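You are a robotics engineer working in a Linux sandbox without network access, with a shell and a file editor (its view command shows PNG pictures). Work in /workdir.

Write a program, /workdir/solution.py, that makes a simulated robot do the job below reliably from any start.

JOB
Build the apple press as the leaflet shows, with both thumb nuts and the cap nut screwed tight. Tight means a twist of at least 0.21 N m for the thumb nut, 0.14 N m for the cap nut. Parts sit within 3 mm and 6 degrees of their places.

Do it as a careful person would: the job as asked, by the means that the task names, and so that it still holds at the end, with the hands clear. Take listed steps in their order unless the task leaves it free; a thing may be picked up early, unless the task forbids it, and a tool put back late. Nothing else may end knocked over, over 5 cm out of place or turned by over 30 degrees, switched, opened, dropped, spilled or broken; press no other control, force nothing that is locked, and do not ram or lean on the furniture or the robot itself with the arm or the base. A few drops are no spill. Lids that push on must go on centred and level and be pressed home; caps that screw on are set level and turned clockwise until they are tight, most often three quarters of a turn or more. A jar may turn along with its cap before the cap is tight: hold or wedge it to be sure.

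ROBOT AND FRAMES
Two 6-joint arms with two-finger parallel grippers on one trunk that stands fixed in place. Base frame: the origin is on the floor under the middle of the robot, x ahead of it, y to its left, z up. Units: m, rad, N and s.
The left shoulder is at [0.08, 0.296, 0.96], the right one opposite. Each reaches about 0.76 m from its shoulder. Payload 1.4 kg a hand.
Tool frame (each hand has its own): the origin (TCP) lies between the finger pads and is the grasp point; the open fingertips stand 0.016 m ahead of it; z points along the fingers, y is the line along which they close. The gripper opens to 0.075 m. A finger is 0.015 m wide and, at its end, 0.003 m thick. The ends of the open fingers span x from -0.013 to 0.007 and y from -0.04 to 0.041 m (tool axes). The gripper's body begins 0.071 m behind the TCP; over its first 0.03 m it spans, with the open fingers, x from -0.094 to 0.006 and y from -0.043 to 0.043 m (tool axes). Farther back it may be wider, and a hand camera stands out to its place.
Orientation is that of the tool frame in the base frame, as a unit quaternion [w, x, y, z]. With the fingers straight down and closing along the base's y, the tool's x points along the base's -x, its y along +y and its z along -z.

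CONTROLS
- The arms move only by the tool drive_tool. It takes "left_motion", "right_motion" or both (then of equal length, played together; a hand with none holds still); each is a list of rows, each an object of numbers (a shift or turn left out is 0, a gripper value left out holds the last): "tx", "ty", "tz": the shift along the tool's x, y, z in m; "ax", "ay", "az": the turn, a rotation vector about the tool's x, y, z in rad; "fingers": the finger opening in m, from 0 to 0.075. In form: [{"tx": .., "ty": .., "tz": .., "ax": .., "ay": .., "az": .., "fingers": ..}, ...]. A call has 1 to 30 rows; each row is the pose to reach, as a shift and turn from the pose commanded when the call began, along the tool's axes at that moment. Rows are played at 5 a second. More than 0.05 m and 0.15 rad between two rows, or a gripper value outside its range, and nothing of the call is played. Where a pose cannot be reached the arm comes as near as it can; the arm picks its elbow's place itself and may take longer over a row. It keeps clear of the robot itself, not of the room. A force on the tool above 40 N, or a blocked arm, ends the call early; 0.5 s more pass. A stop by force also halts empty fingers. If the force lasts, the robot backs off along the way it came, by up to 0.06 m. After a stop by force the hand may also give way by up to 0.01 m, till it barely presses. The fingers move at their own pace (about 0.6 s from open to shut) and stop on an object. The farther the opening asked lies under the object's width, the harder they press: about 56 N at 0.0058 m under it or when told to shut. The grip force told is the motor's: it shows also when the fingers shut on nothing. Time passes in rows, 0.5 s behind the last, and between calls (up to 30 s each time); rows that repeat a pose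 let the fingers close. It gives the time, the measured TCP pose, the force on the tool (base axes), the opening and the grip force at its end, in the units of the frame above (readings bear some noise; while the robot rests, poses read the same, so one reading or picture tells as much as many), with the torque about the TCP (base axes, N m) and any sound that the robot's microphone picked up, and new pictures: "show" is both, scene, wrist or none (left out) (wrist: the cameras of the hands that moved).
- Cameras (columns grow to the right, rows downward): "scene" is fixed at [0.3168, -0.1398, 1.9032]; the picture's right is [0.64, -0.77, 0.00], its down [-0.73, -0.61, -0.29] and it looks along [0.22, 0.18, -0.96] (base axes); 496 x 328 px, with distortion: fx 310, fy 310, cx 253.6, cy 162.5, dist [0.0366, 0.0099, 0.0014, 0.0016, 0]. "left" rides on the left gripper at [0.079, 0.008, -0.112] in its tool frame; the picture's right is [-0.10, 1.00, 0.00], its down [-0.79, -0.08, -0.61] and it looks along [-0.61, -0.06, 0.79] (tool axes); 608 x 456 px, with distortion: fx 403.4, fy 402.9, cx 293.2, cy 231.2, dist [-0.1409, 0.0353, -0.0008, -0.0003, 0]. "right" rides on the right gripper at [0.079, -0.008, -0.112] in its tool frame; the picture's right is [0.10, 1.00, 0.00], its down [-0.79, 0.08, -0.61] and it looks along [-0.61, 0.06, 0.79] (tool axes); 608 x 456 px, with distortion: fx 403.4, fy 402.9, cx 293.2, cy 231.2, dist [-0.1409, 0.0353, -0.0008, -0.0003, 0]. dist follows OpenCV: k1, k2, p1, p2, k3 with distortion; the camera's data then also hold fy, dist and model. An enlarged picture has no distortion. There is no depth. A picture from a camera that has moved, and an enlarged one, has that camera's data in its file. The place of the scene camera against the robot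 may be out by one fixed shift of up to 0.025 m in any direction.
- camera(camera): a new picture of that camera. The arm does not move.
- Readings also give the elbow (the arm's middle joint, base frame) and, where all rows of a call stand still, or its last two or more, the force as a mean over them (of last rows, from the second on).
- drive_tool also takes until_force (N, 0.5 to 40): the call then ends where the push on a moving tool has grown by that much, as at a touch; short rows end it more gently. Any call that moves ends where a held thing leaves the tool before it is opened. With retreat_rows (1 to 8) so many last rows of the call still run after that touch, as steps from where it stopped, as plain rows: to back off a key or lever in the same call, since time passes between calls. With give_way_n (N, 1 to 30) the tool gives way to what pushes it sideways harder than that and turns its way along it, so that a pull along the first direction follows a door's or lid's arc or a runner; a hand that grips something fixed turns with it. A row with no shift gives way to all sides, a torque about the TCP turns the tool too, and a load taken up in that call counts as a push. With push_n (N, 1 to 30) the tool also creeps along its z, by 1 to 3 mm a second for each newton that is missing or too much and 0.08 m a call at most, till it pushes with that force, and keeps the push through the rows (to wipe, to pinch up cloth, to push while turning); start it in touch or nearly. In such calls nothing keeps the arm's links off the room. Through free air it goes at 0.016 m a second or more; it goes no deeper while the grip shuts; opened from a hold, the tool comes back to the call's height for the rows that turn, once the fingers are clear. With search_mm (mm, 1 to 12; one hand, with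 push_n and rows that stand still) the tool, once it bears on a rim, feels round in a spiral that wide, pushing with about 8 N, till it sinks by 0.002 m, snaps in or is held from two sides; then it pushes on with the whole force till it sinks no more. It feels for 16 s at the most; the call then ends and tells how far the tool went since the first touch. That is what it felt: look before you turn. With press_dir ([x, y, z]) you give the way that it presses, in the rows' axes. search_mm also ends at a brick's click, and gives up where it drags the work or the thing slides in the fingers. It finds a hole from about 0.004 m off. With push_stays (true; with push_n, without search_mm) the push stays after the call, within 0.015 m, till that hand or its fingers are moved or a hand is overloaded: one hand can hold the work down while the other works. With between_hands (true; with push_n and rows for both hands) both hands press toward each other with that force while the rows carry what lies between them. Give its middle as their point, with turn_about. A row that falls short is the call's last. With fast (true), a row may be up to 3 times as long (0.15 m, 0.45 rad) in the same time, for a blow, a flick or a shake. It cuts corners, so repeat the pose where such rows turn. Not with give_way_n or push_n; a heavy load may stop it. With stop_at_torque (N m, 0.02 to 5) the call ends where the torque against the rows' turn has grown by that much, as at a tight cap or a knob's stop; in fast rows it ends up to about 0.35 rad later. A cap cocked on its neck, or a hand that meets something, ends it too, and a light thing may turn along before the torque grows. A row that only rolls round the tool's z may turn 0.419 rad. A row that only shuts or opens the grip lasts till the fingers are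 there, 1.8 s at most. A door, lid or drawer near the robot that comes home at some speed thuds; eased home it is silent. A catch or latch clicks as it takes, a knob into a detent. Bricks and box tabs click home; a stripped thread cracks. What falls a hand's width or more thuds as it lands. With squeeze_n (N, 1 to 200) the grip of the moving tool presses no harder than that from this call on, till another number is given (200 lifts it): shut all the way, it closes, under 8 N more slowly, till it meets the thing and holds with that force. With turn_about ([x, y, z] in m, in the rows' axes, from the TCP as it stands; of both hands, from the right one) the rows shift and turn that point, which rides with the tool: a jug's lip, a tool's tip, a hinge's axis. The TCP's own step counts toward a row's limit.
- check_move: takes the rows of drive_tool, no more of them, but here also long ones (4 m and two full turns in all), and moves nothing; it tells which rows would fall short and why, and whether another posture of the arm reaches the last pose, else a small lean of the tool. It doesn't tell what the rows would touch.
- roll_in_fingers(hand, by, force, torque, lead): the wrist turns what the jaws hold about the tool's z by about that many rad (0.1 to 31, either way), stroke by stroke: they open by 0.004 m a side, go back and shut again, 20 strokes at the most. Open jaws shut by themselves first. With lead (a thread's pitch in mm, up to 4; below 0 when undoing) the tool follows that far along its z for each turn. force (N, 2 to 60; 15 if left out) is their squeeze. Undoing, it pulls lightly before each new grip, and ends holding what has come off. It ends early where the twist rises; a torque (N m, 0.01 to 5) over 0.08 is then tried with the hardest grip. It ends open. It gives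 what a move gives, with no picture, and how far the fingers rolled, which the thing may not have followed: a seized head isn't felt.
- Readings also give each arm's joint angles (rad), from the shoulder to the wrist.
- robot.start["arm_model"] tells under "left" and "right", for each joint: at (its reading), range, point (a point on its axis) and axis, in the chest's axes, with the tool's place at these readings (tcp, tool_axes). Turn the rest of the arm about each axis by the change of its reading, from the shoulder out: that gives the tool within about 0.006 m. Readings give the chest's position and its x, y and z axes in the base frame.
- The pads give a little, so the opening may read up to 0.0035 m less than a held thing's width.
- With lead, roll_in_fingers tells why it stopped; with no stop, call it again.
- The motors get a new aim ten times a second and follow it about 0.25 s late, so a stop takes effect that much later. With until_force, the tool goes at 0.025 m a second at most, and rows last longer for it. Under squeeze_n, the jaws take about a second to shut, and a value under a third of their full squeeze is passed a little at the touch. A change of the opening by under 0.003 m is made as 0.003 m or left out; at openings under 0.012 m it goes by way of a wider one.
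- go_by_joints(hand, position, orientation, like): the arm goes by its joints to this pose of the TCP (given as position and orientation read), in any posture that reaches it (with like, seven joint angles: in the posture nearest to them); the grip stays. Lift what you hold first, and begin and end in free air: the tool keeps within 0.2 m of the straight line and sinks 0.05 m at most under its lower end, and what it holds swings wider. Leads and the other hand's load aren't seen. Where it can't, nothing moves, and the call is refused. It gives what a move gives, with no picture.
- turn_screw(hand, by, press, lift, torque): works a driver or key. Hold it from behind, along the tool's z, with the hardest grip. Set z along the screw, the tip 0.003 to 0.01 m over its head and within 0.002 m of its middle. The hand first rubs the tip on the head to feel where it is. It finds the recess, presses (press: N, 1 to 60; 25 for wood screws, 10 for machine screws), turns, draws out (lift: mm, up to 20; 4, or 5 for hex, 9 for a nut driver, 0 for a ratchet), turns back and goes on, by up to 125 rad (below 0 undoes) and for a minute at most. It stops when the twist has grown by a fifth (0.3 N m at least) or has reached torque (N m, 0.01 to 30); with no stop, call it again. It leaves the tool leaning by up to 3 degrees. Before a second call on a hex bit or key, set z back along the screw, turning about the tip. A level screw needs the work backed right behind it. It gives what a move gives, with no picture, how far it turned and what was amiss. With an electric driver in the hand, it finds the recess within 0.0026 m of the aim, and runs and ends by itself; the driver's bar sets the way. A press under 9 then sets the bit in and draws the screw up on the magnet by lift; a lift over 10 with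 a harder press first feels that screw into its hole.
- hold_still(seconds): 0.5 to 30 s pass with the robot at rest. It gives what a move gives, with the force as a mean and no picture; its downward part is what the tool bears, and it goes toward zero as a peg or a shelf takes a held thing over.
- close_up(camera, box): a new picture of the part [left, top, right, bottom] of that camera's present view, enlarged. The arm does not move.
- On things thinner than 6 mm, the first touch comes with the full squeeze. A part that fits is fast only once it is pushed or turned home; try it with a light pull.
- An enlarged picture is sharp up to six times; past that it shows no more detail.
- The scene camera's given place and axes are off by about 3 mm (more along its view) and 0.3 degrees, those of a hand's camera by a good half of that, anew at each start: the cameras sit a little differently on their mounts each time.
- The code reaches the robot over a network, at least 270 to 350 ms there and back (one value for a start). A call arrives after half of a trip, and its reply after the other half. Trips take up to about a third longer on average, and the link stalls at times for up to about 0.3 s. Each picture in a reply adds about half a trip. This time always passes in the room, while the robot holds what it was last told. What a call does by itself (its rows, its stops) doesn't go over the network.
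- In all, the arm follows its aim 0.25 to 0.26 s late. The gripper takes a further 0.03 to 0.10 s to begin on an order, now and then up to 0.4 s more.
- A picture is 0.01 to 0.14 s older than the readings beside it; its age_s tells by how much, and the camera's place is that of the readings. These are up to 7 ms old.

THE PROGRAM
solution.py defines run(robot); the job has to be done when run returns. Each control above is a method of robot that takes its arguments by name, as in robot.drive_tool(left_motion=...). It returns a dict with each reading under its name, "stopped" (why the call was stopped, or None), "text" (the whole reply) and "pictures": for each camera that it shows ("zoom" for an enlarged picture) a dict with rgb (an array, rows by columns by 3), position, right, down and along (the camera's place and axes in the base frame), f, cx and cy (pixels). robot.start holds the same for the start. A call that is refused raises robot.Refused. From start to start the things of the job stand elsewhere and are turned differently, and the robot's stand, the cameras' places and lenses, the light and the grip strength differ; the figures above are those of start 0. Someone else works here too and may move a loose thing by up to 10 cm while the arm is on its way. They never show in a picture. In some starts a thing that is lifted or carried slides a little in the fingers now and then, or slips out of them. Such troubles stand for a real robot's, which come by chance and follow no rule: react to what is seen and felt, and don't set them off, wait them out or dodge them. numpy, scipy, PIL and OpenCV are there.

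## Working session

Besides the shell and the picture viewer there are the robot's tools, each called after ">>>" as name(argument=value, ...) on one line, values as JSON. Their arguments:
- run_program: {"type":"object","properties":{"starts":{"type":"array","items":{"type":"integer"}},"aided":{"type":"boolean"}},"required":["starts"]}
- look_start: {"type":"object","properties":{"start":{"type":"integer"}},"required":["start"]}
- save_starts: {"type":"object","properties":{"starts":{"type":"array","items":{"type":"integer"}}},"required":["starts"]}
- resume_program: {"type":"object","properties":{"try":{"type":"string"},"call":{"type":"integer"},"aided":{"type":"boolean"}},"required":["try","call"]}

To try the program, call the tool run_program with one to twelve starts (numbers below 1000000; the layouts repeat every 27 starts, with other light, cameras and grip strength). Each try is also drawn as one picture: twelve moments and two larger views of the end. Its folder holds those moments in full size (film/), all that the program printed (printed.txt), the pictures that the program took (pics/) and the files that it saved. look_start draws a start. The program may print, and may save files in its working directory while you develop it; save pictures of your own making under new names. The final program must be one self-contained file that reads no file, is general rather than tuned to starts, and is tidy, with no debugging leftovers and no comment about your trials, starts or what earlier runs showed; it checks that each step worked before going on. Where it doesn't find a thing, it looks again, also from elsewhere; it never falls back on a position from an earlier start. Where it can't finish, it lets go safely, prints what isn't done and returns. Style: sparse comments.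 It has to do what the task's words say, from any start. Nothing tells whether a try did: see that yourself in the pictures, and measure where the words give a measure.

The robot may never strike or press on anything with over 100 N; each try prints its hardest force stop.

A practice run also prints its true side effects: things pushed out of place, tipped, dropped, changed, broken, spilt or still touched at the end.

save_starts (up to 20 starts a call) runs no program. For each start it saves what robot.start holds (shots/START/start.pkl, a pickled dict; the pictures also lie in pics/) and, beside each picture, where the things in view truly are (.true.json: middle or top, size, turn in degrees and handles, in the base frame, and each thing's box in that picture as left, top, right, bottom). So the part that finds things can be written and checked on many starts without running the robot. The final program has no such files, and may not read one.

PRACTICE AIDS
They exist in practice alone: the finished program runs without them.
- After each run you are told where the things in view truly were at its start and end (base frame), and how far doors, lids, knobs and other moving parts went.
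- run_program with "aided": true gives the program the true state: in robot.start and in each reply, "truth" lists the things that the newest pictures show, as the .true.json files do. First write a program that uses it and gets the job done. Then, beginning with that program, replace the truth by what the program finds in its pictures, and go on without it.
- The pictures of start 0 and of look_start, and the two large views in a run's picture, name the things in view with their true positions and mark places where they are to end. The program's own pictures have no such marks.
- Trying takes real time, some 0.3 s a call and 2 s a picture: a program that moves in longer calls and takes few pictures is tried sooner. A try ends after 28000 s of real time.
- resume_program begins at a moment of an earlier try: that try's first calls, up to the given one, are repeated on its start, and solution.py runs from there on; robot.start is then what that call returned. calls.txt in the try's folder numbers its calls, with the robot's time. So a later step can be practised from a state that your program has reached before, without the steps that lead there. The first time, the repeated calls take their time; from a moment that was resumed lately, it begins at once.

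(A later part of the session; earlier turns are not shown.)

```bash
cd /workdir; cat src/g_see.py src/h_find.py
```

```text
# ---------------------------------------------------------------- looking

class Eyes:
    """Takes pictures and folds what they show into the estimate."""

    def __init__(self, world, robot):
        self.world, self.robot = world, robot
        picture = robot.start['pictures']['scene']
        self.scene = Frame(world, None, camera_pose(picture), spread(13, 13, 0.35, 0.35))
        self.scene.name, self.scene.lens = 'scene', Lens(picture)

    def shoot(self, camera, points=None, border=15):
        """A picture, enlarged as far as the points still fit in."""
        lens, picture = camera.lens, None
        if points is not None:
            uv = np.clip(lens.pixels(apply(inv(camera.T), np.array(points))), 0, lens.size)
            share = np.clip(((np.ptp(uv, axis=0) + 2 * border) / lens.size).max(), 0.22, 1)
            if share < 0.85:
                size = share * lens.size
                corner = np.clip((uv.min(0) + uv.max(0) - size) / 2, 1, lens.size - size - 1)
                box = [int(round(c)) for c in np.r_[corner, corner + size]]
                picture = self.robot.close_up(camera=camera.name, box=box)['pictures']['zoom']
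        picture = picture or self.robot.camera(camera=camera.name)['pictures'][camera.name]
        arm = camera.parent
        if arm:
            arm.take_pose(camera_pose(picture) @ inv(arm.mount))
            arm.forget(0.02)
        return View(picture, camera)

    def look(self, camera, bodies, points=None, border=15):
        view = self.shoot(camera, points, border)
        return [self.world.observe(view, body) for body in bodies]


def viewpoint(arm, target, distance, heading, steep, roll=0.0):
    """The tool pose from which the camera has the target in front of the fingers."""
    sight = leaning((0, 0, 0), heading, steep)[:3, 2]
    T = pose(turn(roll * sight)) @ leaning((0, 0, 0), heading, steep - 25 * DEG)
    return moved(T, target - distance * sight - apply(T, arm.mount[:3, 3]))


def go_and_see(arm, target, distance, steep, swing=0.0, roll=0.0, fingers=None):
    """Moves the camera to the free viewpoint nearest to the one asked for (angles in degrees)."""
    ahead = np.arctan2(*(target - arm.linkage.foot)[1::-1])
    choices = sorted(product((0, 0.04, -0.03, 0.08, 0.13), (0, 7, -7, 15, -15, 25, -25, 35), (0, 15, -15, 30, -30)),
                     key=lambda c: (c[0] / 0.04) ** 2 + (c[1] / 10) ** 2 + (c[2] / 15) ** 2)
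    tries = 0
    for far, lean, aside in choices:
        q, room = arm.solve(viewpoint(arm, target, distance + far, ahead + (swing + aside) * DEG,
                                      (steep + lean) * DEG, roll * DEG))
        if room > 0.15 and tries < 5 and arm.clearance(q, fingers) > 0.02 and arm.apart(q, fingers) > ELBOW_ROOM:
            path, tries = arm.route(q, max(fingers or 0, arm.width)), tries + 1
            if path is not None:
                return arm.follow(path, fingers)
    raise Setback('no free viewpoint')


def stand_by(arm, points):
    """Takes the idle arm to where its camera sees most of the points, across the other camera's view."""
    target, camera = points.mean(0), arm.camera
    ahead, other = (np.arctan2(*(target - p)[1::-1]) for p in (arm.linkage.foot, arm.other.camera.T[:3, 3]))

    def worth(q):
        if arm.apart(q) < ELBOW_ROOM + 0.02:
            return -np.inf
        T = arm.place(q) @ camera.rel
        C, sight = apply(inv(T), points), target - T[:3, 3]
        seen = camera.lens.inside(camera.lens.pixels(C), 40) & ~arm.world.screens(camera, None, T)(C)
        seen &= ~arm.hand.shape.hides(apply(camera.rel, C), camera.rel[:3, 3], 8 * MM)
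        across = abs(np.sin(np.arctan2(sight[1], sight[0]) - other)) * norm(sight[:2]) / norm(sight)
        return seen.mean() * (1.5 + across) - 1.2 * norm(sight)

    choices = [arm.solve(viewpoint(arm, target, distance, ahead + swing * DEG, steep * DEG))
               for distance, steep, swing in product((0.33, 0.42), (35, 48, 60, 70), (-40, -20, 0, 20, 40))]
    choices = sorted(((worth(q), q) for q, room in choices if room > 0.15), key=lambda choice: -choice[0])
    present = worth(arm.angles)
    note('  stand by', round(present, 2), [round(c[0], 2) for c in choices[:4]])  # dev
    for value, q in choices[:12]:
        if value < present + 0.2:
            break
        path = arm.route(q) if arm.clearance(q) > 0.02 else None
        if path is not None:
            arm.follow(path)
            break


def corners(body):
    return apply(body.T, body.shape.corners)




# ---------------------------------------------------------------- finding the parts

class Kind:
    """A sort of part: the heights and yaws by which it is sought, where it may lie, and its tint."""

    def __init__(self, name, shape, levels=(), yaws=(0,), area=None, tint=None, mass=0.0, foot=0.0):
        self.name, self.shape, self.area, self.tint, self.mass = name, shape, area, tint, mass
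        self.levels, self.yaws, self.foot = np.array(levels) * MM, np.array(yaws) * DEG, foot * MM


def loaded_rack():
    s = rack_shape()
    stave = stave_shape()
    s.lines, s.circles = list(s.lines), []
    for x, y in SLOTS:
        s.lines += list(stave.lines + [x, y, 10 * MM])
        s.hulls += [H + [x, y, 10 * MM] for H in stave.hulls]
    return s.done()


LEFT, RIGHT = (0.27, 0.87, 0.0, 0.52), (0.27, 0.85, -0.61, 0.08)
GREY, WARM, RED = (-0.4, 0.3), (0.1, 3), (0.4, 3)
STAND = Kind('stand', stand_shape(), (53.5, 61.2, 47.6), range(-135, -44, 6), (0.4, 0.78, -0.2, 0.2))
FULL_RACK = Kind('rack', loaded_rack(), (10, 104.5, 116.3), range(-135, -44, 3), LEFT, WARM)
BEAM = Kind('beam', beam_shape(), (0, 16.9), range(-180, 0, 3), LEFT, RED, 0.4, 51.7)
RING = Kind('ring', ring_shape(), (20,), range(0, 45, 5), RIGHT, GREY, 0.18)
HOOP = Kind('hoop', hoop_shape(), (0, 25.6), range(0, 45, 5), RIGHT, GREY, 0.1)
PLATE = Kind('plate', plate_shape(), (12.4, 67.2), [0], RIGHT, WARM, 0.1)
WHEEL = Kind('wheel', wheel_shape(), (6.6, 13.1), range(0, 90, 9), RIGHT, GREY, 0.15)
NUT = Kind('thumb nut', nut_shape(), (17,), [0], RIGHT, WARM, 0.04)
CAP = Kind('cap nut', cap_shape(), (5.1, 17.1, 20), [0], RIGHT, GREY, 0.04)
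STAVE = Kind('stave', stave_shape(), mass=0.04, foot=10)
RACK, REST = Kind('rack', rack_shape()), Kind('rest', rest_shape())


def proposals(view, kind, area, count, mask):
    """Likely poses on the table, found in the picture as if seen from straight above."""
    cell = (1.2 if kind.shape.radius < 0.03 else 2) * MM
    P, D = kind.shape.outline(UP * 100, 2.5 * cell)
    pad = int(norm(P[:, :2]).max() / cell) + 2
    nx, ny = int((area[1] - area[0]) / cell), int((area[3] - area[2]) / cell)
    x, y = np.meshgrid(area[0] + np.arange(-pad, nx + pad) * cell, area[2] + np.arange(-pad, ny + pad) * cell)
    score, total = np.zeros((len(kind.yaws), ny, nx), np.float32), 0
    for z in kind.levels:
        C = apply(inv(view.camera.T), np.dstack([x, y, np.full_like(x, TABLE + kind.foot + z)]))
        u, v = view.pixels(C).astype(np.float32).transpose(2, 0, 1)
        maps = edge_maps(cv2.remap(view.image, u, v, cv2.INTER_LINEAR, borderMode=cv2.BORDER_REPLICATE))
        maps *= cv2.remap(mask, u, v, cv2.INTER_NEAREST)
        i = np.flatnonzero((np.abs(P[:, 2] - z) < 0.6 * MM) & (np.abs(D[:, 2]) < 0.1))
        i = i[::len(i) // 110 + 1]
        total += len(i)
        for layer, yaw in zip(score, kind.yaws):
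            cells = np.round(turned(P[i, :2], yaw) / cell).astype(int) + pad
            for (u, v), k in zip(cells, direction_bins(turned(D[i, :2], yaw + np.pi / 2))):
                layer += maps[k, v:v + ny, u:u + nx]
    best, found = score.max(0) / total, []
    while len(found) < count and best.max() > 0.07:
        v, u = np.unravel_index(best.argmax(), best.shape)
        found.append(flat(area[0] + u * cell, area[2] + v * cell, TABLE + kind.foot, kind.yaws[score[:, v, u].argmax()]))
        note('  proposal', kind.name, round(float(best.max()), 2), found[-1][:2, 3])  # dev
        cv2.circle(best, (int(u), int(v)), int(0.012 / cell), -1e3, -1)
    return found


def warmth(match):
    """How much redder than blue a matched thing is, compared with the picture as a whole."""
    view, P = match.view, match.shape.skin(4 * MM)
    P = P[::len(P) // 400 + 1]
    C = apply(match.T, P[~match.shape.hides(P, inv(match.T)[:3, 3], -0.5 * MM)])
    around = apply(match.T, level(ngon(1.3 * norm(P[:, :2]).max() + 0.008, 40), P[:, 2].min()))
    tints = []
    for points in (C, around):
        uv = np.clip(view.pixels(points[~match.screens(points)]), 0, view.size - 1).astype(int)
        colours = np.log(view.rgb[uv[:, 1], uv[:, 0]] + 4.0)
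        tints.append(np.median(colours[:, 0] - colours[:, 2]) if len(uv) else 0)
    return tints[0] - tints[1]


class Finder:
    def __init__(self, world, eyes):
        self.world, self.eyes = world, eyes
        self.probe = Body(world, 'probe', None, None, pose(), np.zeros((6, 6)))

    def add(self, kind, parent, T, S):
        body = Body(self.world, kind.name, kind.shape, parent, T, S)
        body.kind, body.mass = kind, kind.mass
        self.world.bodies.append(body)
        return body

    def unexplained(self, view):
        """A mask of the pixels that show none of the things already known."""
        mask = np.ones(view.size[::-1], np.uint8)
        for body in self.world.bodies + [arm.hand for arm in self.world.arms]:
            T = inv(view.camera.T) @ body.T
            for C in [apply(T, H) for H in body.shape.hulls]:
                if C[:, 2].min() > 0.01:
                    cv2.fillConvexPoly(mask, cv2.convexHull(np.int32(view.pixels(C))), 0)
        return cv2.erode(mask, np.ones((5, 5)), borderValue=0)

    def spot(self, view, kind, area=None):
        """Seeks a part in a view and checks it in an enlarged picture; gives its pose and covariance."""
        probe = self.probe
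        probe.name, probe.shape = kind.name + '?', kind.shape
        S = spread(4, 0.3 + 20 * kind.foot, 0.05, 3 if len(kind.yaws) > 1 else 0.01)
        for T in proposals(view, kind, area or kind.area, 3, self.unexplained(view)):
            probe.put(None, T, S)
            match = self.world.match(view, probe)
            if match.quality < 0.52 or match.share < 0.55 or not self.stands_free(probe):
                continue
            probe.put(None, grounded(view.camera.T @ match.T, T[2, 3]), S)
            match = self.world.match(self.eyes.shoot(view.camera, corners(probe), 25), probe)
            note('  check', kind.name, f'q={match.quality:.2f} s={match.surprise:.1f} share={match.share:.2f}', match.count >= 12 and round(warmth(match), 2))  # dev
            if match.quality > 0.6 and match.surprise < 6 and (not kind.tint or kind.tint[0] < warmth(match) < kind.tint[1]):
                return grounded(view.camera.T @ match.T, T[2, 3]), S, match.view
        return None

    def stands_free(self, probe):
        P = apply(probe.T, probe.shape.skin(7 * MM))
        return all(body.shape.distance(apply(inv(body.T), P), np.zeros(len(P)), 0.01) > -3 * MM
                   and norm(body.T[:3, 3] - probe.T[:3, 3]) > 0.018
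                   for body in self.world.bodies if body.kind is not REST)

    def discover(self, view, kind):
        found = self.spot(view, kind)
        if found:
            body = self.add(kind, None, *found[:2])
            self.world.observe(found[2], body)
            return body
        return None


def grounded(T, z):
    return flat(T[0, 3], T[1, 3], z, yaw_of(T))
```

```bash
cd /workdir; cat src/i_plan.py src/j_handle.py
```

```text
# ---------------------------------------------------------------- choosing grips

PAD = np.array([-1, 0, 7]) * MM
PITCHES = np.arange(10, 72, 7.5) * DEG
STANDOFF = 0.035


class Grip:
    """A way to hold a part: the pads' middle in its frame (mm), the hand's lean and the width."""

    def __init__(self, point, heading, pitch, width, spare, cost=0.0, round=False, slack=4):
        self.point, self.heading, self.pitch, self.round = np.array(point) * MM, heading, pitch, round
        self.T = leaning(self.point, heading, pitch) @ pose(p=-PAD)
        self.width, self.opening, self.loose = width * MM, (width + 2 * spare) * MM, max(width + 2 * slack, 12.5) * MM
        self.cost = cost + ((pitch - 20 * DEG) / (35 * DEG)) ** 2


def wall_grips(radius, z, width):
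    return [Grip((*ngon(radius, 8)[k], z), k * np.pi / 4 + side * np.pi / 2, pitch, width, 9)
            for k in range(8) for side in (-1, 1) for pitch in PITCHES]


def round_grips(z, width, spare, count=24, phase=0.0):
    return [Grip((0, 0, z), phase + k * 2 * np.pi / count, pitch, width, spare, round=True)
            for k in range(count) for pitch in PITCHES]


def stave_grips():
    grips = []
    for k, pitch in product(range(4), PITCHES):
        ahead = np.array([np.cos(k * np.pi / 2), np.sin(k * np.pi / 2)])
        ways = ((0, 87, 14, 0), (5, 87, 14, 0.2), (0, 104, 7, 0.8)) if k % 2 else ((0, 93, 34.8, 0), (0, 101, 34.8, 0.5))
        grips += [Grip((*(shift * ahead), z), k * np.pi / 2, pitch, width, 6, cost, slack=2.5)
                  for shift, z, width, cost in ways]
    return grips


def strain(arm, T, rise):
    """How awkward a pose and the one above it are for the arm; infinite if out of reach."""
    q, room = arm.solve(T)
    if room > 0.08:
        room = min(room, arm.solve(moved(T, rise * UP))[1] + 0.04)
    if room < 0.08:
        return np.inf
    return 3 * max(1 - room / 0.5, 0) ** 2 + ((q[4] - np.pi / 2) / 1.1) ** 2 + (q[5] / 2.2) ** 2


def crowding(arm, T, rise, opening, body):
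    """How near the open hand comes to other things at a pose and above it."""
    gap = 1.0
    for height in (0, rise / 3, rise):
        gap = min(gap, arm.clearance(arm.solve(moved(T, height * UP))[0], opening, [body], 6 * MM, held=()))
        if gap < 0.8 * MM:
            return np.inf
    return 4 * (1 - gap / (6 * MM)) ** 2


class Task:
    """Where a part goes, in its parent's frame, and how: heights over the seat are in mm."""

    def __init__(self, arm, bodies, grips, parent, seats, entry, release=0.0, force=0.0, lift=30, marks=(),
                 play=spread(0.6, 1, 1, 1)):
        self.arm, self.bodies, self.grips, self.parent, self.seats = arm, bodies, grips, parent, seats
        self.entry, self.release, self.force, self.lift = entry * MM, release * MM, force, lift * MM
        self.marks, self.play = list(marks) + [parent], play

    def frame(self):
        return self.parent.T if self.parent else pose()

    def choices(self, grip):
        return [(0.0, seat) for seat in self.seats]

    def liking(self, body):
        return 0.0

    def placings(self, grip, G):
        for cost, seat in self.choices(grip):
            T = self.frame() @ flat(z=self.release) @ seat @ G
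            cost += strain(self.arm, T, self.entry - self.release + 0.015)
            if cost < np.inf:
                yield cost, seat, T

    def plan(self):
        """The best part, grip and seat, by the ease of both picking and placing."""
        arm, options, picks, places = self.arm, [], {}, {}
        for grip in self.grips:
            costs = [(strain(arm, body.T @ grip.T, max(self.lift, STANDOFF)) + self.liking(body), body)
                     for body in self.bodies]
            costs = [c for c in costs if c[0] < np.inf]
            for i, (cost, seat, T) in enumerate(self.placings(grip, grip.T) if costs else ()):
                options += [(grip.cost + cost + pick, body, grip, seat, i, T) for pick, body in costs]
        best = np.inf, None
        for cost, body, grip, seat, i, T in sorted(options, key=lambda option: option[0]):
            if cost >= best[0]:
                break
            if (body, grip) not in picks:
                P = apply(grip.T, hand(grip.loose).skin(4 * MM))
                fits = body.shape.distance(P, np.zeros(len(P)), 2 * MM) > 0.8 * MM
                picks[body, grip] = crowding(arm, body.T @ grip.T, STANDOFF, grip.opening, body) if fits else np.inf
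            cost += picks[body, grip]
            if cost < best[0]:
                if (grip, i) not in places:
                    places[grip, i] = crowding(arm, T, self.entry - self.release + 0.015, grip.loose, body)
                if cost + places[grip, i] < best[0]:
                    best = cost + places[grip, i], (body, grip, seat)
        if not best[1]:
            raise Setback(f'no grip for the {self.bodies[0].name}')
        self.cost = best[0]
        return best[1]


class StaveTask(Task):
    def liking(self, body):
        """The far ones go first, since only the near ones can be had from the side."""
        return 25 * (0.55 - norm((body.T[:3, 3] - self.arm.linkage.foot)[:2]))


class ScrewTask(Task):
    """The hand is set down at the start of the longest stroke that it can make round the stud."""

    def __init__(self, *args, **options):
        super().__init__(*args, **options)
        self.strokes = {}

    def tool(self, grip, heading, height):
        centre = (self.frame() @ self.seats[0])[:3, 3]
        return leaning(centre + (grip.point[2] + height) * UP, heading, grip.pitch) @ pose(p=-PAD)

    def stroke(self, grip):
        if grip.pitch not in self.strokes:
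            arm = self.arm
            ahead = np.arctan2(*(self.tool(grip, 0, 0)[:3, 3] - arm.linkage.foot)[1::-1])

            def free(heading):
                T = self.tool(grip, heading, 0)
                return (strain(arm, T, self.entry + 0.015) < 3.2
                        and arm.clearance(arm.solve(T)[0], grip.loose, self.bodies, 0.011, held=()) > 1.5 * MM
                        and arm.clearance(arm.solve(moved(T, 0.012 * UP))[0], grip.loose, self.bodies, 0.011, held=()) > 0.009)
            headings = ahead + np.arange(-70, 71, 10) * DEG
            good = np.flatnonzero([free(heading) for heading in headings])
            run = max(np.split(good, np.flatnonzero(np.diff(good) > 1) + 1), key=len)
            self.strokes[grip.pitch] = headings[run[[-1, 0]]] if len(run) > 3 else None
        return self.strokes[grip.pitch]

    def choices(self, grip):
        if self.stroke(grip) is None:
            return []
        first, last = self.stroke(grip)
        seat = self.frame() @ self.seats[0]
        return [(5 / (first - last), self.seats[0] @ flat(yaw=first - grip.heading - yaw_of(seat)))]


SPOUT = np.array([0, -103, 44])


def trail(start, goal):
    """The stand's poses while its spout is drawn straight to the goal; it follows like a trailer."""
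    spout, tail = apply(start, SPOUT * MM)[:2], apply(start, np.array([0, 0.13, 0]))[:2]
    length, poses = norm(spout - tail), []
    for point in np.linspace(spout, goal, int(norm(goal - spout) / 0.012) + 2):
        back = (tail - point) / norm(tail - point)
        tail = point + length * back
        poses.append(flat(*(point - SPOUT[1] * MM * back), TABLE, np.arctan2(-back[0], back[1])))
    return poses


def remoteness(T):
    """How badly a place suits the work on the stand."""
    return (max(T[0, 3] - 0.495, 0) / 0.03) ** 2 + (T[1, 3] / 0.035) ** 2 + (wrap(yaw_of(T) + 86 * DEG) / (18 * DEG)) ** 2


def plan_haul(world, stand, ignore=()):
    """The arm, grip and path that bring the stand nearest to where both arms work well."""
    skin, best = stand.shape.skin(9 * MM), (remoteness(stand.T) - 1.0, None)
    others = [body for body in world.bodies if body is not stand and body not in ignore]
    paths = [trail(stand.T, np.array(goal)) for goal in product(np.arange(0.39, 0.52, 0.01), np.arange(-0.06, 0.065, 0.015))]
    for poses in sorted(paths, key=lambda poses: remoteness(poses[-1])):
        cost = remoteness(poses[-1])
        if cost >= best[0]:
            break
        gaps = [min(body.shape.distance(apply(inv(body.T) @ T, skin), np.zeros(len(skin)), 0.025) for body in others)
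                for T in poses[::-2] + poses[:1]]
        if min(gaps) < min(0.012, gaps[-1] - MM):
            continue
        cost += 1.5 * (1 - gaps[0] / 0.025) ** 2
        for arm, pitch in product(world.arms, PITCHES[2:5]):
            grip = Grip(SPOUT, np.pi / 2, pitch, 27, 7)
            total = cost + 0.1 * grip.cost + 0.3 * max(strain(arm, T @ grip.T, STANDOFF) for T in (poses[0], poses[-1]))
            if total < best[0] and all(arm.clearance(arm.solve(T @ grip.T)[0], grip.opening, [stand, *ignore], 0.012) > 0.01
                                       for T in poses[::-2]):
                best = total, (arm, grip, poses)
    return best[1]


# ---------------------------------------------------------------- handling

class Moved(Setback):
    def __init__(self, body):
        super().__init__(f'the {body.name} is not where it was')
        self.body = body


class Handler:
    """Picks parts up and sets them in, guided by the cameras."""

    def __init__(self, world, eyes):
        self.world, self.eyes = world, eyes

    def confirm(self, arm, body):
        bodies = [body.parent, body] if body.parent else [body]
        if self.eyes.look(arm.camera, bodies, corners(body), 30)[-1].quality < 0.58:
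            raise Moved(body)

    def reach(self, arm, body, grip):
        arm.make_room([body.T @ grip.T, moved(body.T @ grip.T, 0.08 * UP)])
        arm.travel(moved(body.T @ grip.T, STANDOFF * UP), grip.opening)
        self.confirm(arm, body)
        if norm((body.T @ grip.T - arm.T)[:2, 3]) > 2 * MM:
            arm.glide(moved(body.T @ grip.T, 0.7 * STANDOFF * UP), 0.25)
            self.confirm(arm, body)
        goal = body.T @ grip.T
        arm.glide(moved(goal, MM * UP), 0.25)
        for _ in range(2):
            note('reach miss', ((arm.T - goal)[:3, 3] / MM).round(1), mmdeg(inv(goal) @ arm.T)[3:])  # dev
            if norm((goal - arm.T)[:3, 3]) < 2.5 * MM:
                return
            arm.steer(np.zeros(3), goal[:3, 3])
        if norm((goal - arm.T)[:3, 3]) > 4 * MM:
            arm.glide(moved(arm.T, STANDOFF * UP))
            raise Setback(f'the fingers met something at the {body.name}')

    def close(self, arm, grip, squeeze=200):
        reply = arm.grip(0, 1, squeeze_n=squeeze)
        note('closed', round(arm.width / MM, 1), 'of', grip.width / MM, reply[arm.side + '_grasp_force'])  # dev
        return abs(arm.width - grip.width + 1.5 * MM) < 3.5 * MM

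    def take(self, arm, body, grip, lift):
        self.reach(arm, body, grip)
        G = flat(*grip.point, grip.heading)
        pads = inv(grip.T) @ G
        askew = log(inv(arm.T @ pads) @ body.T @ G)
        if not self.close(arm, grip):
            arm.grip(grip.opening)
            arm.glide(moved(arm.T, STANDOFF * UP))
            raise Moved(body)
        A = adjoint(G)
        body.put(arm, pads @ exp(askew * [1, 0, 1, 0, 1, grip.round]) @ inv(G),
                 A @ spread((1.5, 0.5), 1.5, (2, 3), 2) @ A.T)
        arm.held, arm.slide = body, A @ spread((1, 0.1), 1, (0.5, 1.5), 0.5) @ A.T
        arm.glide(moved(arm.T, lift * UP))

    def error(self, task, body, seat):
        """The part's offset from its seat, in the seat's frame."""
        return log(inv(task.frame() @ seat) @ body.T)

    def aim(self, task, body, seat, height):
        return task.frame() @ flat(z=height) @ seat @ inv(body.rel)

    def watch(self, task, body, seat):
        around = apply(task.frame() @ seat, level(ngon(0.03, 8), 0))
        for camera in (task.arm.other.camera, task.arm.camera):
            self.eyes.look(camera, task.marks + [body], np.vstack([corners(body), around]), 25)
        T, A = body.relative(task.parent)
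        note('  error', mmdeg(inv(seat) @ T), 'sd', np.sqrt(np.diag(A @ self.world.P @ A.T)) / np.r_[[MM] * 3, [DEG] * 3])  # dev

    def lower(self, task, body, seat, height, force, speed=0.1):
        arm = task.arm
        path = arm.line(self.aim(task, body, seat, height), speed)
        path = np.vstack([path, path[-1:]])
        reply = arm.push(path, np.outer(np.linspace(0, 1, len(path) + 1)[1:] ** 2, -force * UP), body.rel[:3, 3])
        note('  lowered to', round(height / MM, 1), force, mmdeg(exp(self.error(task, body, seat))), reply[arm.side + '_contact_force'])  # dev
        return self.error(task, body, seat)[2]

    def enter(self, task, body, seat):
        """Brings the part into the mouth of its seat; all joints keep their direction on the way."""
        arm = task.arm
        arm.make_room([self.aim(task, body, seat, height) for height in (task.release, task.entry + 0.05)])
        hover = self.aim(task, body, seat, task.entry + 0.02)
        offset = self.way_out(arm, hover)
        aside = np.cross(UP, hover[:3, 3] - arm.linkage.foot)
        aside /= norm(aside)
        aside *= np.sign(offset @ aside if abs(offset @ aside) > 0.003 else arm.solve(hover)[0][0] - arm.angles[0])
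        arm.travel(moved(hover, offset + max(0.007 - offset @ aside, 0) * aside))
        mouth = task.frame() @ flat(z=task.entry) @ seat
        rim = level(1.1 * body.shape.corners[body.shape.corners[:, 2] < 1.5 * MM, :2], MM)
        stand_by(arm.other, np.vstack([apply(mouth, rim), apply(mouth, rim + 0.012 * UP), apply(body.T, rim)]))
        body.loosen(4 * arm.slide)
        self.watch(task, body, seat)
        for _ in range(8):
            arm.glide(moved(self.aim(task, body, seat, task.entry + 0.011), 0.0025 * aside), 0.3)
            body.loosen(arm.slide)
            self.watch(task, body, seat)
            self.creep(task, body, seat, task.entry + 0.003)
            self.watch(task, body, seat)  # dev
            if self.creep(task, body, seat, task.entry - 0.005, 1.5) < task.entry - 0.003:
                return
            self.watch(task, body, seat)  # dev
            arm.glide(moved(self.aim(task, body, seat, task.entry + 0.022), 0.005 * aside), 0.3)
        raise Setback(f'the {body.name} does not go in')

    @staticmethod
    def way_out(arm, T):
        """The shortest free, straight way from a pose to where the part has room to be a little off."""
        least = min(arm.clearance(arm.solve(T)[0]) - 1.5 * MM, 5 * MM)
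        ways = [UP] + [np.r_[way, rise] for rise in (0.9, 0.4) for way in ngon(np.sqrt(1 - rise ** 2), 12)]
        best = 0.0, 0 * UP
        for length in np.arange(0, 0.15, 0.01):
            for way in ways[:1 if length == 0 else None]:
                q, room = arm.solve(moved(T, length * way))
                gap = arm.clearance(q, cap=0.013) if room > 0.04 else -1
                if gap > 0.012:
                    return length * way
                if gap < least:
                    ways = [other for other in ways if other is not way]
                elif gap > best[0] + MM:
                    best = gap, length * way
        return best[1]

    def creep(self, task, body, seat, height, force=0.0):
        reply = task.arm.steer(body.rel[:3, 3], (task.frame() @ seat)[:3, 3] + height * UP, -force * UP)
        note('  crept to', round(height / MM, 1), force, mmdeg(exp(self.error(task, body, seat))), reply[task.arm.side + '_contact_force'])  # dev
        return self.error(task, body, seat)[2]

    def let_go(self, task, body, grip, seat):
        arm = task.arm
        arm.relax()
        arm.held = None
        body.put(task.parent, seat, task.play)
        arm.grip(grip.loose, 2)
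        arm.glide(moved(arm.T, (task.entry - task.release + 0.015) * UP), 0.25)

    def fit(self, task):
        body, grip, seat = task.plan()
        note('plan', body.name, f'cost {task.cost:.1f} pitch {grip.pitch / DEG:.0f} width {grip.width / MM}', grip.point)  # dev
        self.take(task.arm, body, grip, task.lift)
        self.enter(task, body, seat)
        self.lower(task, body, seat, task.release, task.force, 0.2)
        self.let_go(task, body, grip, seat)
        self.watch(task, body, seat)
        return body

    def haul(self, stand, arm, grip, poses):
        self.reach(arm, stand, grip)
        if self.close(arm, grip):
            shift = arm.T[:3, 3] - (poses[0] @ grip.T)[:3, 3]
            path = arm.timed([arm.solve(moved(T @ grip.T, shift))[0] for T in poses], 0.3)
            path = np.vstack([[arm.angles] * 2, path, path[-1:], path[-1:]])
            way = (poses[-1] @ grip.T - poses[0] @ grip.T)[:3, 3]
            share = np.interp(np.arange(len(path)), [-1, 2, len(path) - 4, len(path) - 1], [0, 1, 1, 0])
            reply = arm.push(path, np.outer(share, 23 * way / norm(way)), PAD)
            note('hauled', mmdeg(inv(poses[-1] @ grip.T) @ arm.T), reply[arm.side + '_contact_force'])  # dev
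            arm.relax()
            stand.put(None, moved(poses[-1], (arm.T - poses[-1] @ grip.T)[:3, 3] * [1, 1, 0]), spread(8, 0.3, 0.05, 5))
        arm.grip(grip.opening, 2)
        arm.glide(moved(arm.T, STANDOFF * UP))
        self.eyes.look(arm.camera, [stand])
```

```bash
cd /workdir; cat src/k_job.py dev/wrap.py; cat tmp/n.sh tmp/b.sh tmp/mv.py tmp/ov.py; ls runs
```

```text
# ---------------------------------------------------------------- the job

class Job:
    def __init__(self, robot):
        self.robot, self.world = robot, World()
        self.world.floor = TABLE + 0.14
        self.left, self.right = (Arm(self.world, robot, side) for side in ('left', 'right'))
        self.eyes = Eyes(self.world, robot)
        self.finder, self.handler = Finder(self.world, self.eyes), Handler(self.world, self.eyes)
        self.progress = 0

    def every(self, kind):
        return [body for body in self.world.bodies if body.kind is kind]

    def one(self, kind):
        return self.every(kind)[0]

    def find_stand(self):
        scene = self.eyes.scene
        for _ in range(3):
            self.stand = self.finder.discover(self.eyes.shoot(scene), STAND)
            if self.stand:
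                return
        raise Setback('the stand is not in sight')

    def calibrate(self, arm):
        target = self.stand.T[:3, 3] + 0.08 * UP
        for distance, steep, swing, roll in ((0.4, 45, 0, 0), (0.33, 55, 25, -25), (0.33, 35, -20, 30)):
            go_and_see(arm, target, distance, steep, arm.sign * swing, arm.sign * roll)
            self.eyes.look(arm.camera, [self.stand, arm.hand])

    def survey(self, arm, wanted, spots):
        for x, y in spots:
            missing = [kind for kind in dict.fromkeys(wanted) if len(self.every(kind)) < wanted.count(kind)]
            if not missing:
                return
            try:
                go_and_see(arm, np.array([x, y, TABLE]), 0.42, 20 + 70 * (x - 0.42))
            except Setback:
                continue
            view = self.eyes.shoot(arm.camera)
            for body in [self.stand] + self.every(RING):
                self.world.observe(view, body)
            for kind in missing:
                while len(self.every(kind)) < wanted.count(kind) and self.finder.discover(view, kind):
                    pass
        if any(len(self.every(kind)) < wanted.count(kind) for kind in wanted):
            raise Setback('a part is not in sight')

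    def look_around(self):
        self.find_stand()
        if self.right.T[1, 3] > -0.2:
            self.right.park()
        self.calibrate(self.left)
        self.survey(self.left, [FULL_RACK, BEAM], [(0.45, 0.26), (0.68, 0.26), (0.56, 0.36), (0.38, 0.2), (0.74, 0.12)])
        self.left.park()
        self.calibrate(self.right)
        self.survey(self.right, [RING, WHEEL, HOOP, PLATE, NUT, NUT, CAP],
                    [(0.66, -0.32), (0.53, -0.27), (0.41, -0.25), (0.68, -0.46), (0.45, -0.42), (0.45, -0.08),
                     (0.66, -0.18), (0.58, -0.42), (0.35, -0.3)])
        rack, beam = self.one(FULL_RACK), self.one(BEAM)
        rack.kind, rack.shape = RACK, RACK.shape
        for x, y in SLOTS:
            self.finder.add(STAVE, rack, flat(x, y, STAVE.foot), spread(0.9, 0.2, 0.4, 1))
        self.finder.add(REST, None, grounded(beam.T, TABLE), spread(2, 0.3, 0.05, 1))
        self.world.floor = TABLE

    def draw_stand_near(self):
        for _ in range(2):
            plan = plan_haul(self.world, self.stand)
            if plan:
                self.handler.haul(self.stand, *plan)
                note('stand at', mmdeg(self.stand.T), 'wanted', mmdeg(plan[2][-1]))  # dev

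    def relocate(self, body):
        """Seeks a part round where it was last seen."""
        last = body.T
        x, y = last[:2, 3]
        arm = self.left if y > 0.1 else self.right
        self.world.bodies.remove(body)
        for distance, steep, swing in ((0.42, 20 + 70 * (x - 0.42), 0), (0.4, 40, 25), (0.4, 40, -25)):
            go_and_see(arm, np.array([x, y, TABLE]), distance, steep, swing)
            view = self.eyes.shoot(arm.camera)
            self.world.observe(view, self.stand)
            found = self.finder.spot(view, body.kind, (x - 0.14, x + 0.14, y - 0.14, y + 0.14))
            if found:
                self.world.bodies.append(body)
                body.put(None, *found[:2])
                self.world.observe(found[2], body)
                return
        raise Setback(f'the {body.name} is lost')

    def attempt(self, step):
        for _ in range(3):
            try:
                return step()
            except Moved as trouble:
                note(trouble)  # dev
                self.relocate(trouble.body)
        raise Setback('gave up')

    def fit_ring(self):
        self.handler.fit(Task(self.right, self.every(RING), wall_grips(57.15, 19, 20.8), self.stand, eight(39.8), 21.4, 13))

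    def fit_stave(self):
        ring, staves = self.one(RING), self.every(STAVE)
        placed = [stave for stave in staves if stave.parent is ring]
        pockets = [P @ flat(57.15 * MM) for P in eight(0)]
        pockets = [P for P in pockets if all(norm((P - stave.rel)[:2, 3]) > 0.02 for stave in placed)]
        P = max(pockets, key=lambda P: norm(((ring.T @ P)[:3, 3] - self.left.linkage.foot)[:2]))
        ring.loosen(spread(0.3, 0.05, 0.05, 0.2))
        self.handler.fit(StaveTask(self.left, [stave for stave in staves if stave not in placed], stave_grips(), ring,
                                   [P, P @ flat(yaw=np.pi)], 19.8, force=6, marks=[self.stand]))

    def fit_hoop(self):
        self.handler.fit(Task(self.right, self.every(HOOP), wall_grips(62.75, 25.2, 2.8), self.one(RING), eight(94.5), 15.5, 1,
                              force=8, marks=[self.stand] + self.every(STAVE)))

    def fit_plate(self):
        seats = [flat(z=61.2 * MM, yaw=k * np.pi / 12) for k in range(24)]
        self.handler.fit(Task(self.right, self.every(PLATE), round_grips(62, 26.3, 9), self.stand, seats, 102, 12,
                              marks=self.every(HOOP)))

    def fit_beam(self):
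        self.handler.fit(Task(self.left, self.every(BEAM), round_grips(34, 15.8, 9), self.stand, eight(185)[::4], 27,
                              force=8, lift=45, marks=self.every(HOOP)))

    def steps(self):
        return ([('look', self.look_around), ('stand', self.draw_stand_near), ('ring', self.fit_ring)]
                + [(f'stave{k + 1}', self.fit_stave) for k in range(8)]
                + [('hoop', self.fit_hoop), ('plate', self.fit_plate), ('beam', self.fit_beam)])


def eight(z):
    return [flat(z=z * MM, yaw=k * np.pi / 4) for k in range(8)]


# ---- development only
import pickle, time, sys, types, traceback
np.set_printoptions(precision=3, suppress=True, linewidth=170)
_m = types.ModuleType('sol'); _m.__dict__.update(globals()); sys.modules['sol'] = _m
LOG = []
class Recorder:
    def __init__(self, robot):
        self.__dict__.update(robot=robot, start=robot.start, Refused=robot.Refused, n=0, t=0, truth={})
        LOG.append(('start', {}, self.pack(robot.start), 0))
    def pack(self, r):
        return {k: (v if k != 'pictures' else {c: {a: (b if a != 'rgb' else cv2.imencode('.png', b, [16, 1])[1]) for a, b in p.items()} for c, p in v.items()}) for k, v in r.items()}
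    def __getattr__(self, name):
        def call(**kw):
            t = time.time()
            try: r = getattr(self.robot, name)(**kw)
            except self.Refused as e:
                self.n += 1; LOG.append((name, kw, {'refused': str(e)}, 0)); print('REFUSED', name, e); raise
            self.n += 1; self.t = r.get('time_s', self.t)
            LOG.append((name, kw, self.pack(r), time.time() - t))
            extra = [l for l in r['text'].split('\n') if not l.startswith(('left', 'right', 'time_s', 'chest', 'truth'))] if name not in ('camera', 'close_up') else []
            if r.get('stopped') or extra: note(f'  {name}:', r.get('stopped'), '|'.join(extra)[:300])
            return r
        return call
    def __reduce__(self): return (_same_robot, ())
def _same_robot(): return _m.ROBOT
_m._same_robot = _same_robot; _m.Recorder = Recorder
NOTES = sys.stdout if 'Fake' in sys.modules['__main__'].__dict__ or 'glob' in sys.modules['__main__'].__dict__ else open('notes.txt', 'w')
def note(*a): print(f'[{_m.ROBOT.n}] {_m.ROBOT.t:.0f}s', *a, flush=True, file=sys.stdout if NOTES.name != 'notes.txt' else NOTES)
def tell(*a): note(*a); print(f'[{_m.ROBOT.n}] {_m.ROBOT.t:.0f}s', *a, flush=True)
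def mmdeg(T): return np.round(log(T) / np.r_[[MM] * 3, [DEG] * 3], 1).tolist()
def checkpoint(obj, name):
    pickle.dump(obj, open(f'ck_{_m.ROBOT.n:04d}_{name}.pkl', 'wb'))
_NAMED = {k: v for k, v in globals().items() if isinstance(v, Kind)}
def _named(k): return _NAMED[k]
def _shape(k): return hand(k * MM) if isinstance(k, int) else _NAMED[k].shape
_m._named, _m._shape = _named, _shape
Kind.__reduce__ = lambda self: (_named, ([k for k, v in _NAMED.items() if v is self][0],))
Shape.__reduce__ = lambda self: (_shape, (([k for k, v in _NAMED.items() if v.shape is self] + [k for k, v in HANDS.items() if v is self])[0],))
MOVES = []
_follow = Arm.follow
def follow(self, path, *a, **k):
    q0 = self.angles.copy(); r = _follow(self, path, *a, **k)
    MOVES.append(dict(n=_m.ROBOT.n, side=self.side, q0=q0, path=np.array(path), cmd=self.command.copy(), q=self.q.copy(), ang=self.angles, drive=self.drive.copy(), fr=self.friction.copy(), bias=self.bias.copy(), held=self.held and self.held.name, free=k.get('free', True), miss=log(inv(self.place(path[-1])) @ self.T), dp=self.T[:3, 3] - self.place(path[-1])[:3, 3]))
    return r
Arm.follow = follow
_observe = World.observe
HOOK = None; SEEN = []
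def observe(self, view, body, *a, **k):
    t = time.process_time(); m = _observe(self, view, body, *a, **k)
    if m.count >= 12: note(f'  see {view.camera.name} f{view.f[0]:.0f} {body.name}: n={m.count} q={m.quality:.2f} s={m.surprise:.1f}', 'ok' if m.good else 'BAD', mmdeg(inv(m.prior) @ m.T), f'{time.process_time() - t:.2f}s')
    a = view.camera.parent
    SEEN.append(dict(n=_m.ROBOT.n, cam=view.camera.name, body=body.name, id=body.states.start, good=m.good, q=m.quality, s=m.surprise, count=m.count, T=m.T, prior=m.prior, S=m.S, info=m.information,
                     camT=view.camera.T.copy(), all=[(b.kind, b.T.copy(), b is body) for b in self.bodies], hands=[(x.hand.shape, x.T.copy()) for x in self.arms],
                     joints=a and a.q.copy(), play=a and a.play.copy(), drive=a and a.drive.copy(), held=a and a.held and a.held.name))
    if HOOK: HOOK(self, view, body, m)
    return m
World.observe = observe
_run = run
def run(robot):
    _m.ROBOT = Recorder(robot)
    try:
        _run(_m.ROBOT)
    finally:
        if type(robot).__name__ != 'Fake': pickle.dump((LOG, MOVES), open('log.pkl', 'wb')); pickle.dump(SEEN, open('seen.pkl', 'wb'))
#!/bin/bash
# n.sh RUN FROM [TO]
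awk -v a=$2 -v b=${3:-99999} '{n=substr($1,2,length($1)-2)+0; if (n>=a && n<=b) print}' /workdir/runs/$1*/notes.txt | grep -v 'proposal\|None stops so far' | sed 's/ [0-9.]*s$//; s/, / /g; s/  */ /g' | cut -c1-170
#!/bin/bash
# brief notes: no good observations
/workdir/tmp/n.sh "$@" | grep -v ' ok \[' | sed 's/ sd \[.*//; s/np.float64//g'
import sys
exec(open('/workdir/dev/off.py').read())
L, M = pickle.load(open(rundir(sys.argv[1]) + '/log.pkl', 'rb'))
lo, hi = int(sys.argv[2]), int(sys.argv[3])
for m in M:
    if lo <= m['n'] <= hi:
        print(m['n'], m['side'], m['held'], 'free' if m['free'] else 'push', 'rows', len(m['path']), 'dp', (m['dp'] / MM).round(1))
        print('    move', ((m['path'][-1] - m['q0']) * 1e3).round(0), ' miss', ((m['ang'] - m['path'][-1]) * 1e3).round(1), ' cmd-q', ((m['cmd'] - m['q']) * 1e3).round(1))
        print('    drive', m['drive'].round(1), ' fr', (m['fr'] * 1e3).round(1), ' bias', (m['bias'] * 1e3).round(1), 'q', m['q'].round(2))
# ov.py RUN calls cols scale [names] : pictures with the fitted edges of the last observation of each body
import sys
exec(open('/workdir/dev/off.py').read())
d = rundir(sys.argv[1]); L, M = pickle.load(open(d + '/log.pkl', 'rb')); S = pickle.load(open(d + '/seen.pkl', 'rb'))
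calls = [int(c) for c in sys.argv[2].split(',')]; cols = int(sys.argv[3]); sc = float(sys.argv[4]); names = sys.argv[5].split(',') if len(sys.argv) > 5 else None
first = min(s['n'] for s in S); base = 0
if 'arm_model' not in L[0][2] or len(L) - 1 < max(s['n'] for s in S): base = int(open(d + '/notes.txt').read().split(']')[0][1:])
I = []
for c in calls:
    p = list(unpack(L[c - base][2])['pictures'].values())[0]; v = View(p, None); im = canvas(v, sc)
    for s in S:
        if s['n'] == c and (names is None or s['body'] in names) and s['count'] >= 12 and 'hand' not in s['body']:
            v.T = s['camT']; v.hand = s['hands']; kind = [k for k, T, me in s['all'] if me][0]
            overlay(v, kind.shape, s['T'], sc, [(k.shape, T) for k, T, me in s['all'] if not me], im, (0, 255, 0) if s['good'] else (0, 0, 255))
    if S and [s for s in S if s['n'] == c and s['cam'] != 'scene'] or True: im = np.ascontiguousarray(im[::-1, ::-1])
    cv2.putText(im, str(c), (5, 20), 0, 0.7, (255, 255, 0), 2); I.append(im)
sheet(I, cols)
003_start1
004_start1
005_start0
006_start0
007_start0
008_start12
008_start19
009_start0
009_start16
009_start25
009_start7
010_start0
011_start0
012_start0
013_start0
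014_start0
014_start9
015_start0
015_start9
016_start9
017_start16
017_start20
017_start3
017_start8
018_start0
018_start3
019_start0
020_start0
020_start9
021_start0
021_start3
022_start0
022_start3
023_start0
024_start0
024_start3
025_start3
026_start0
```

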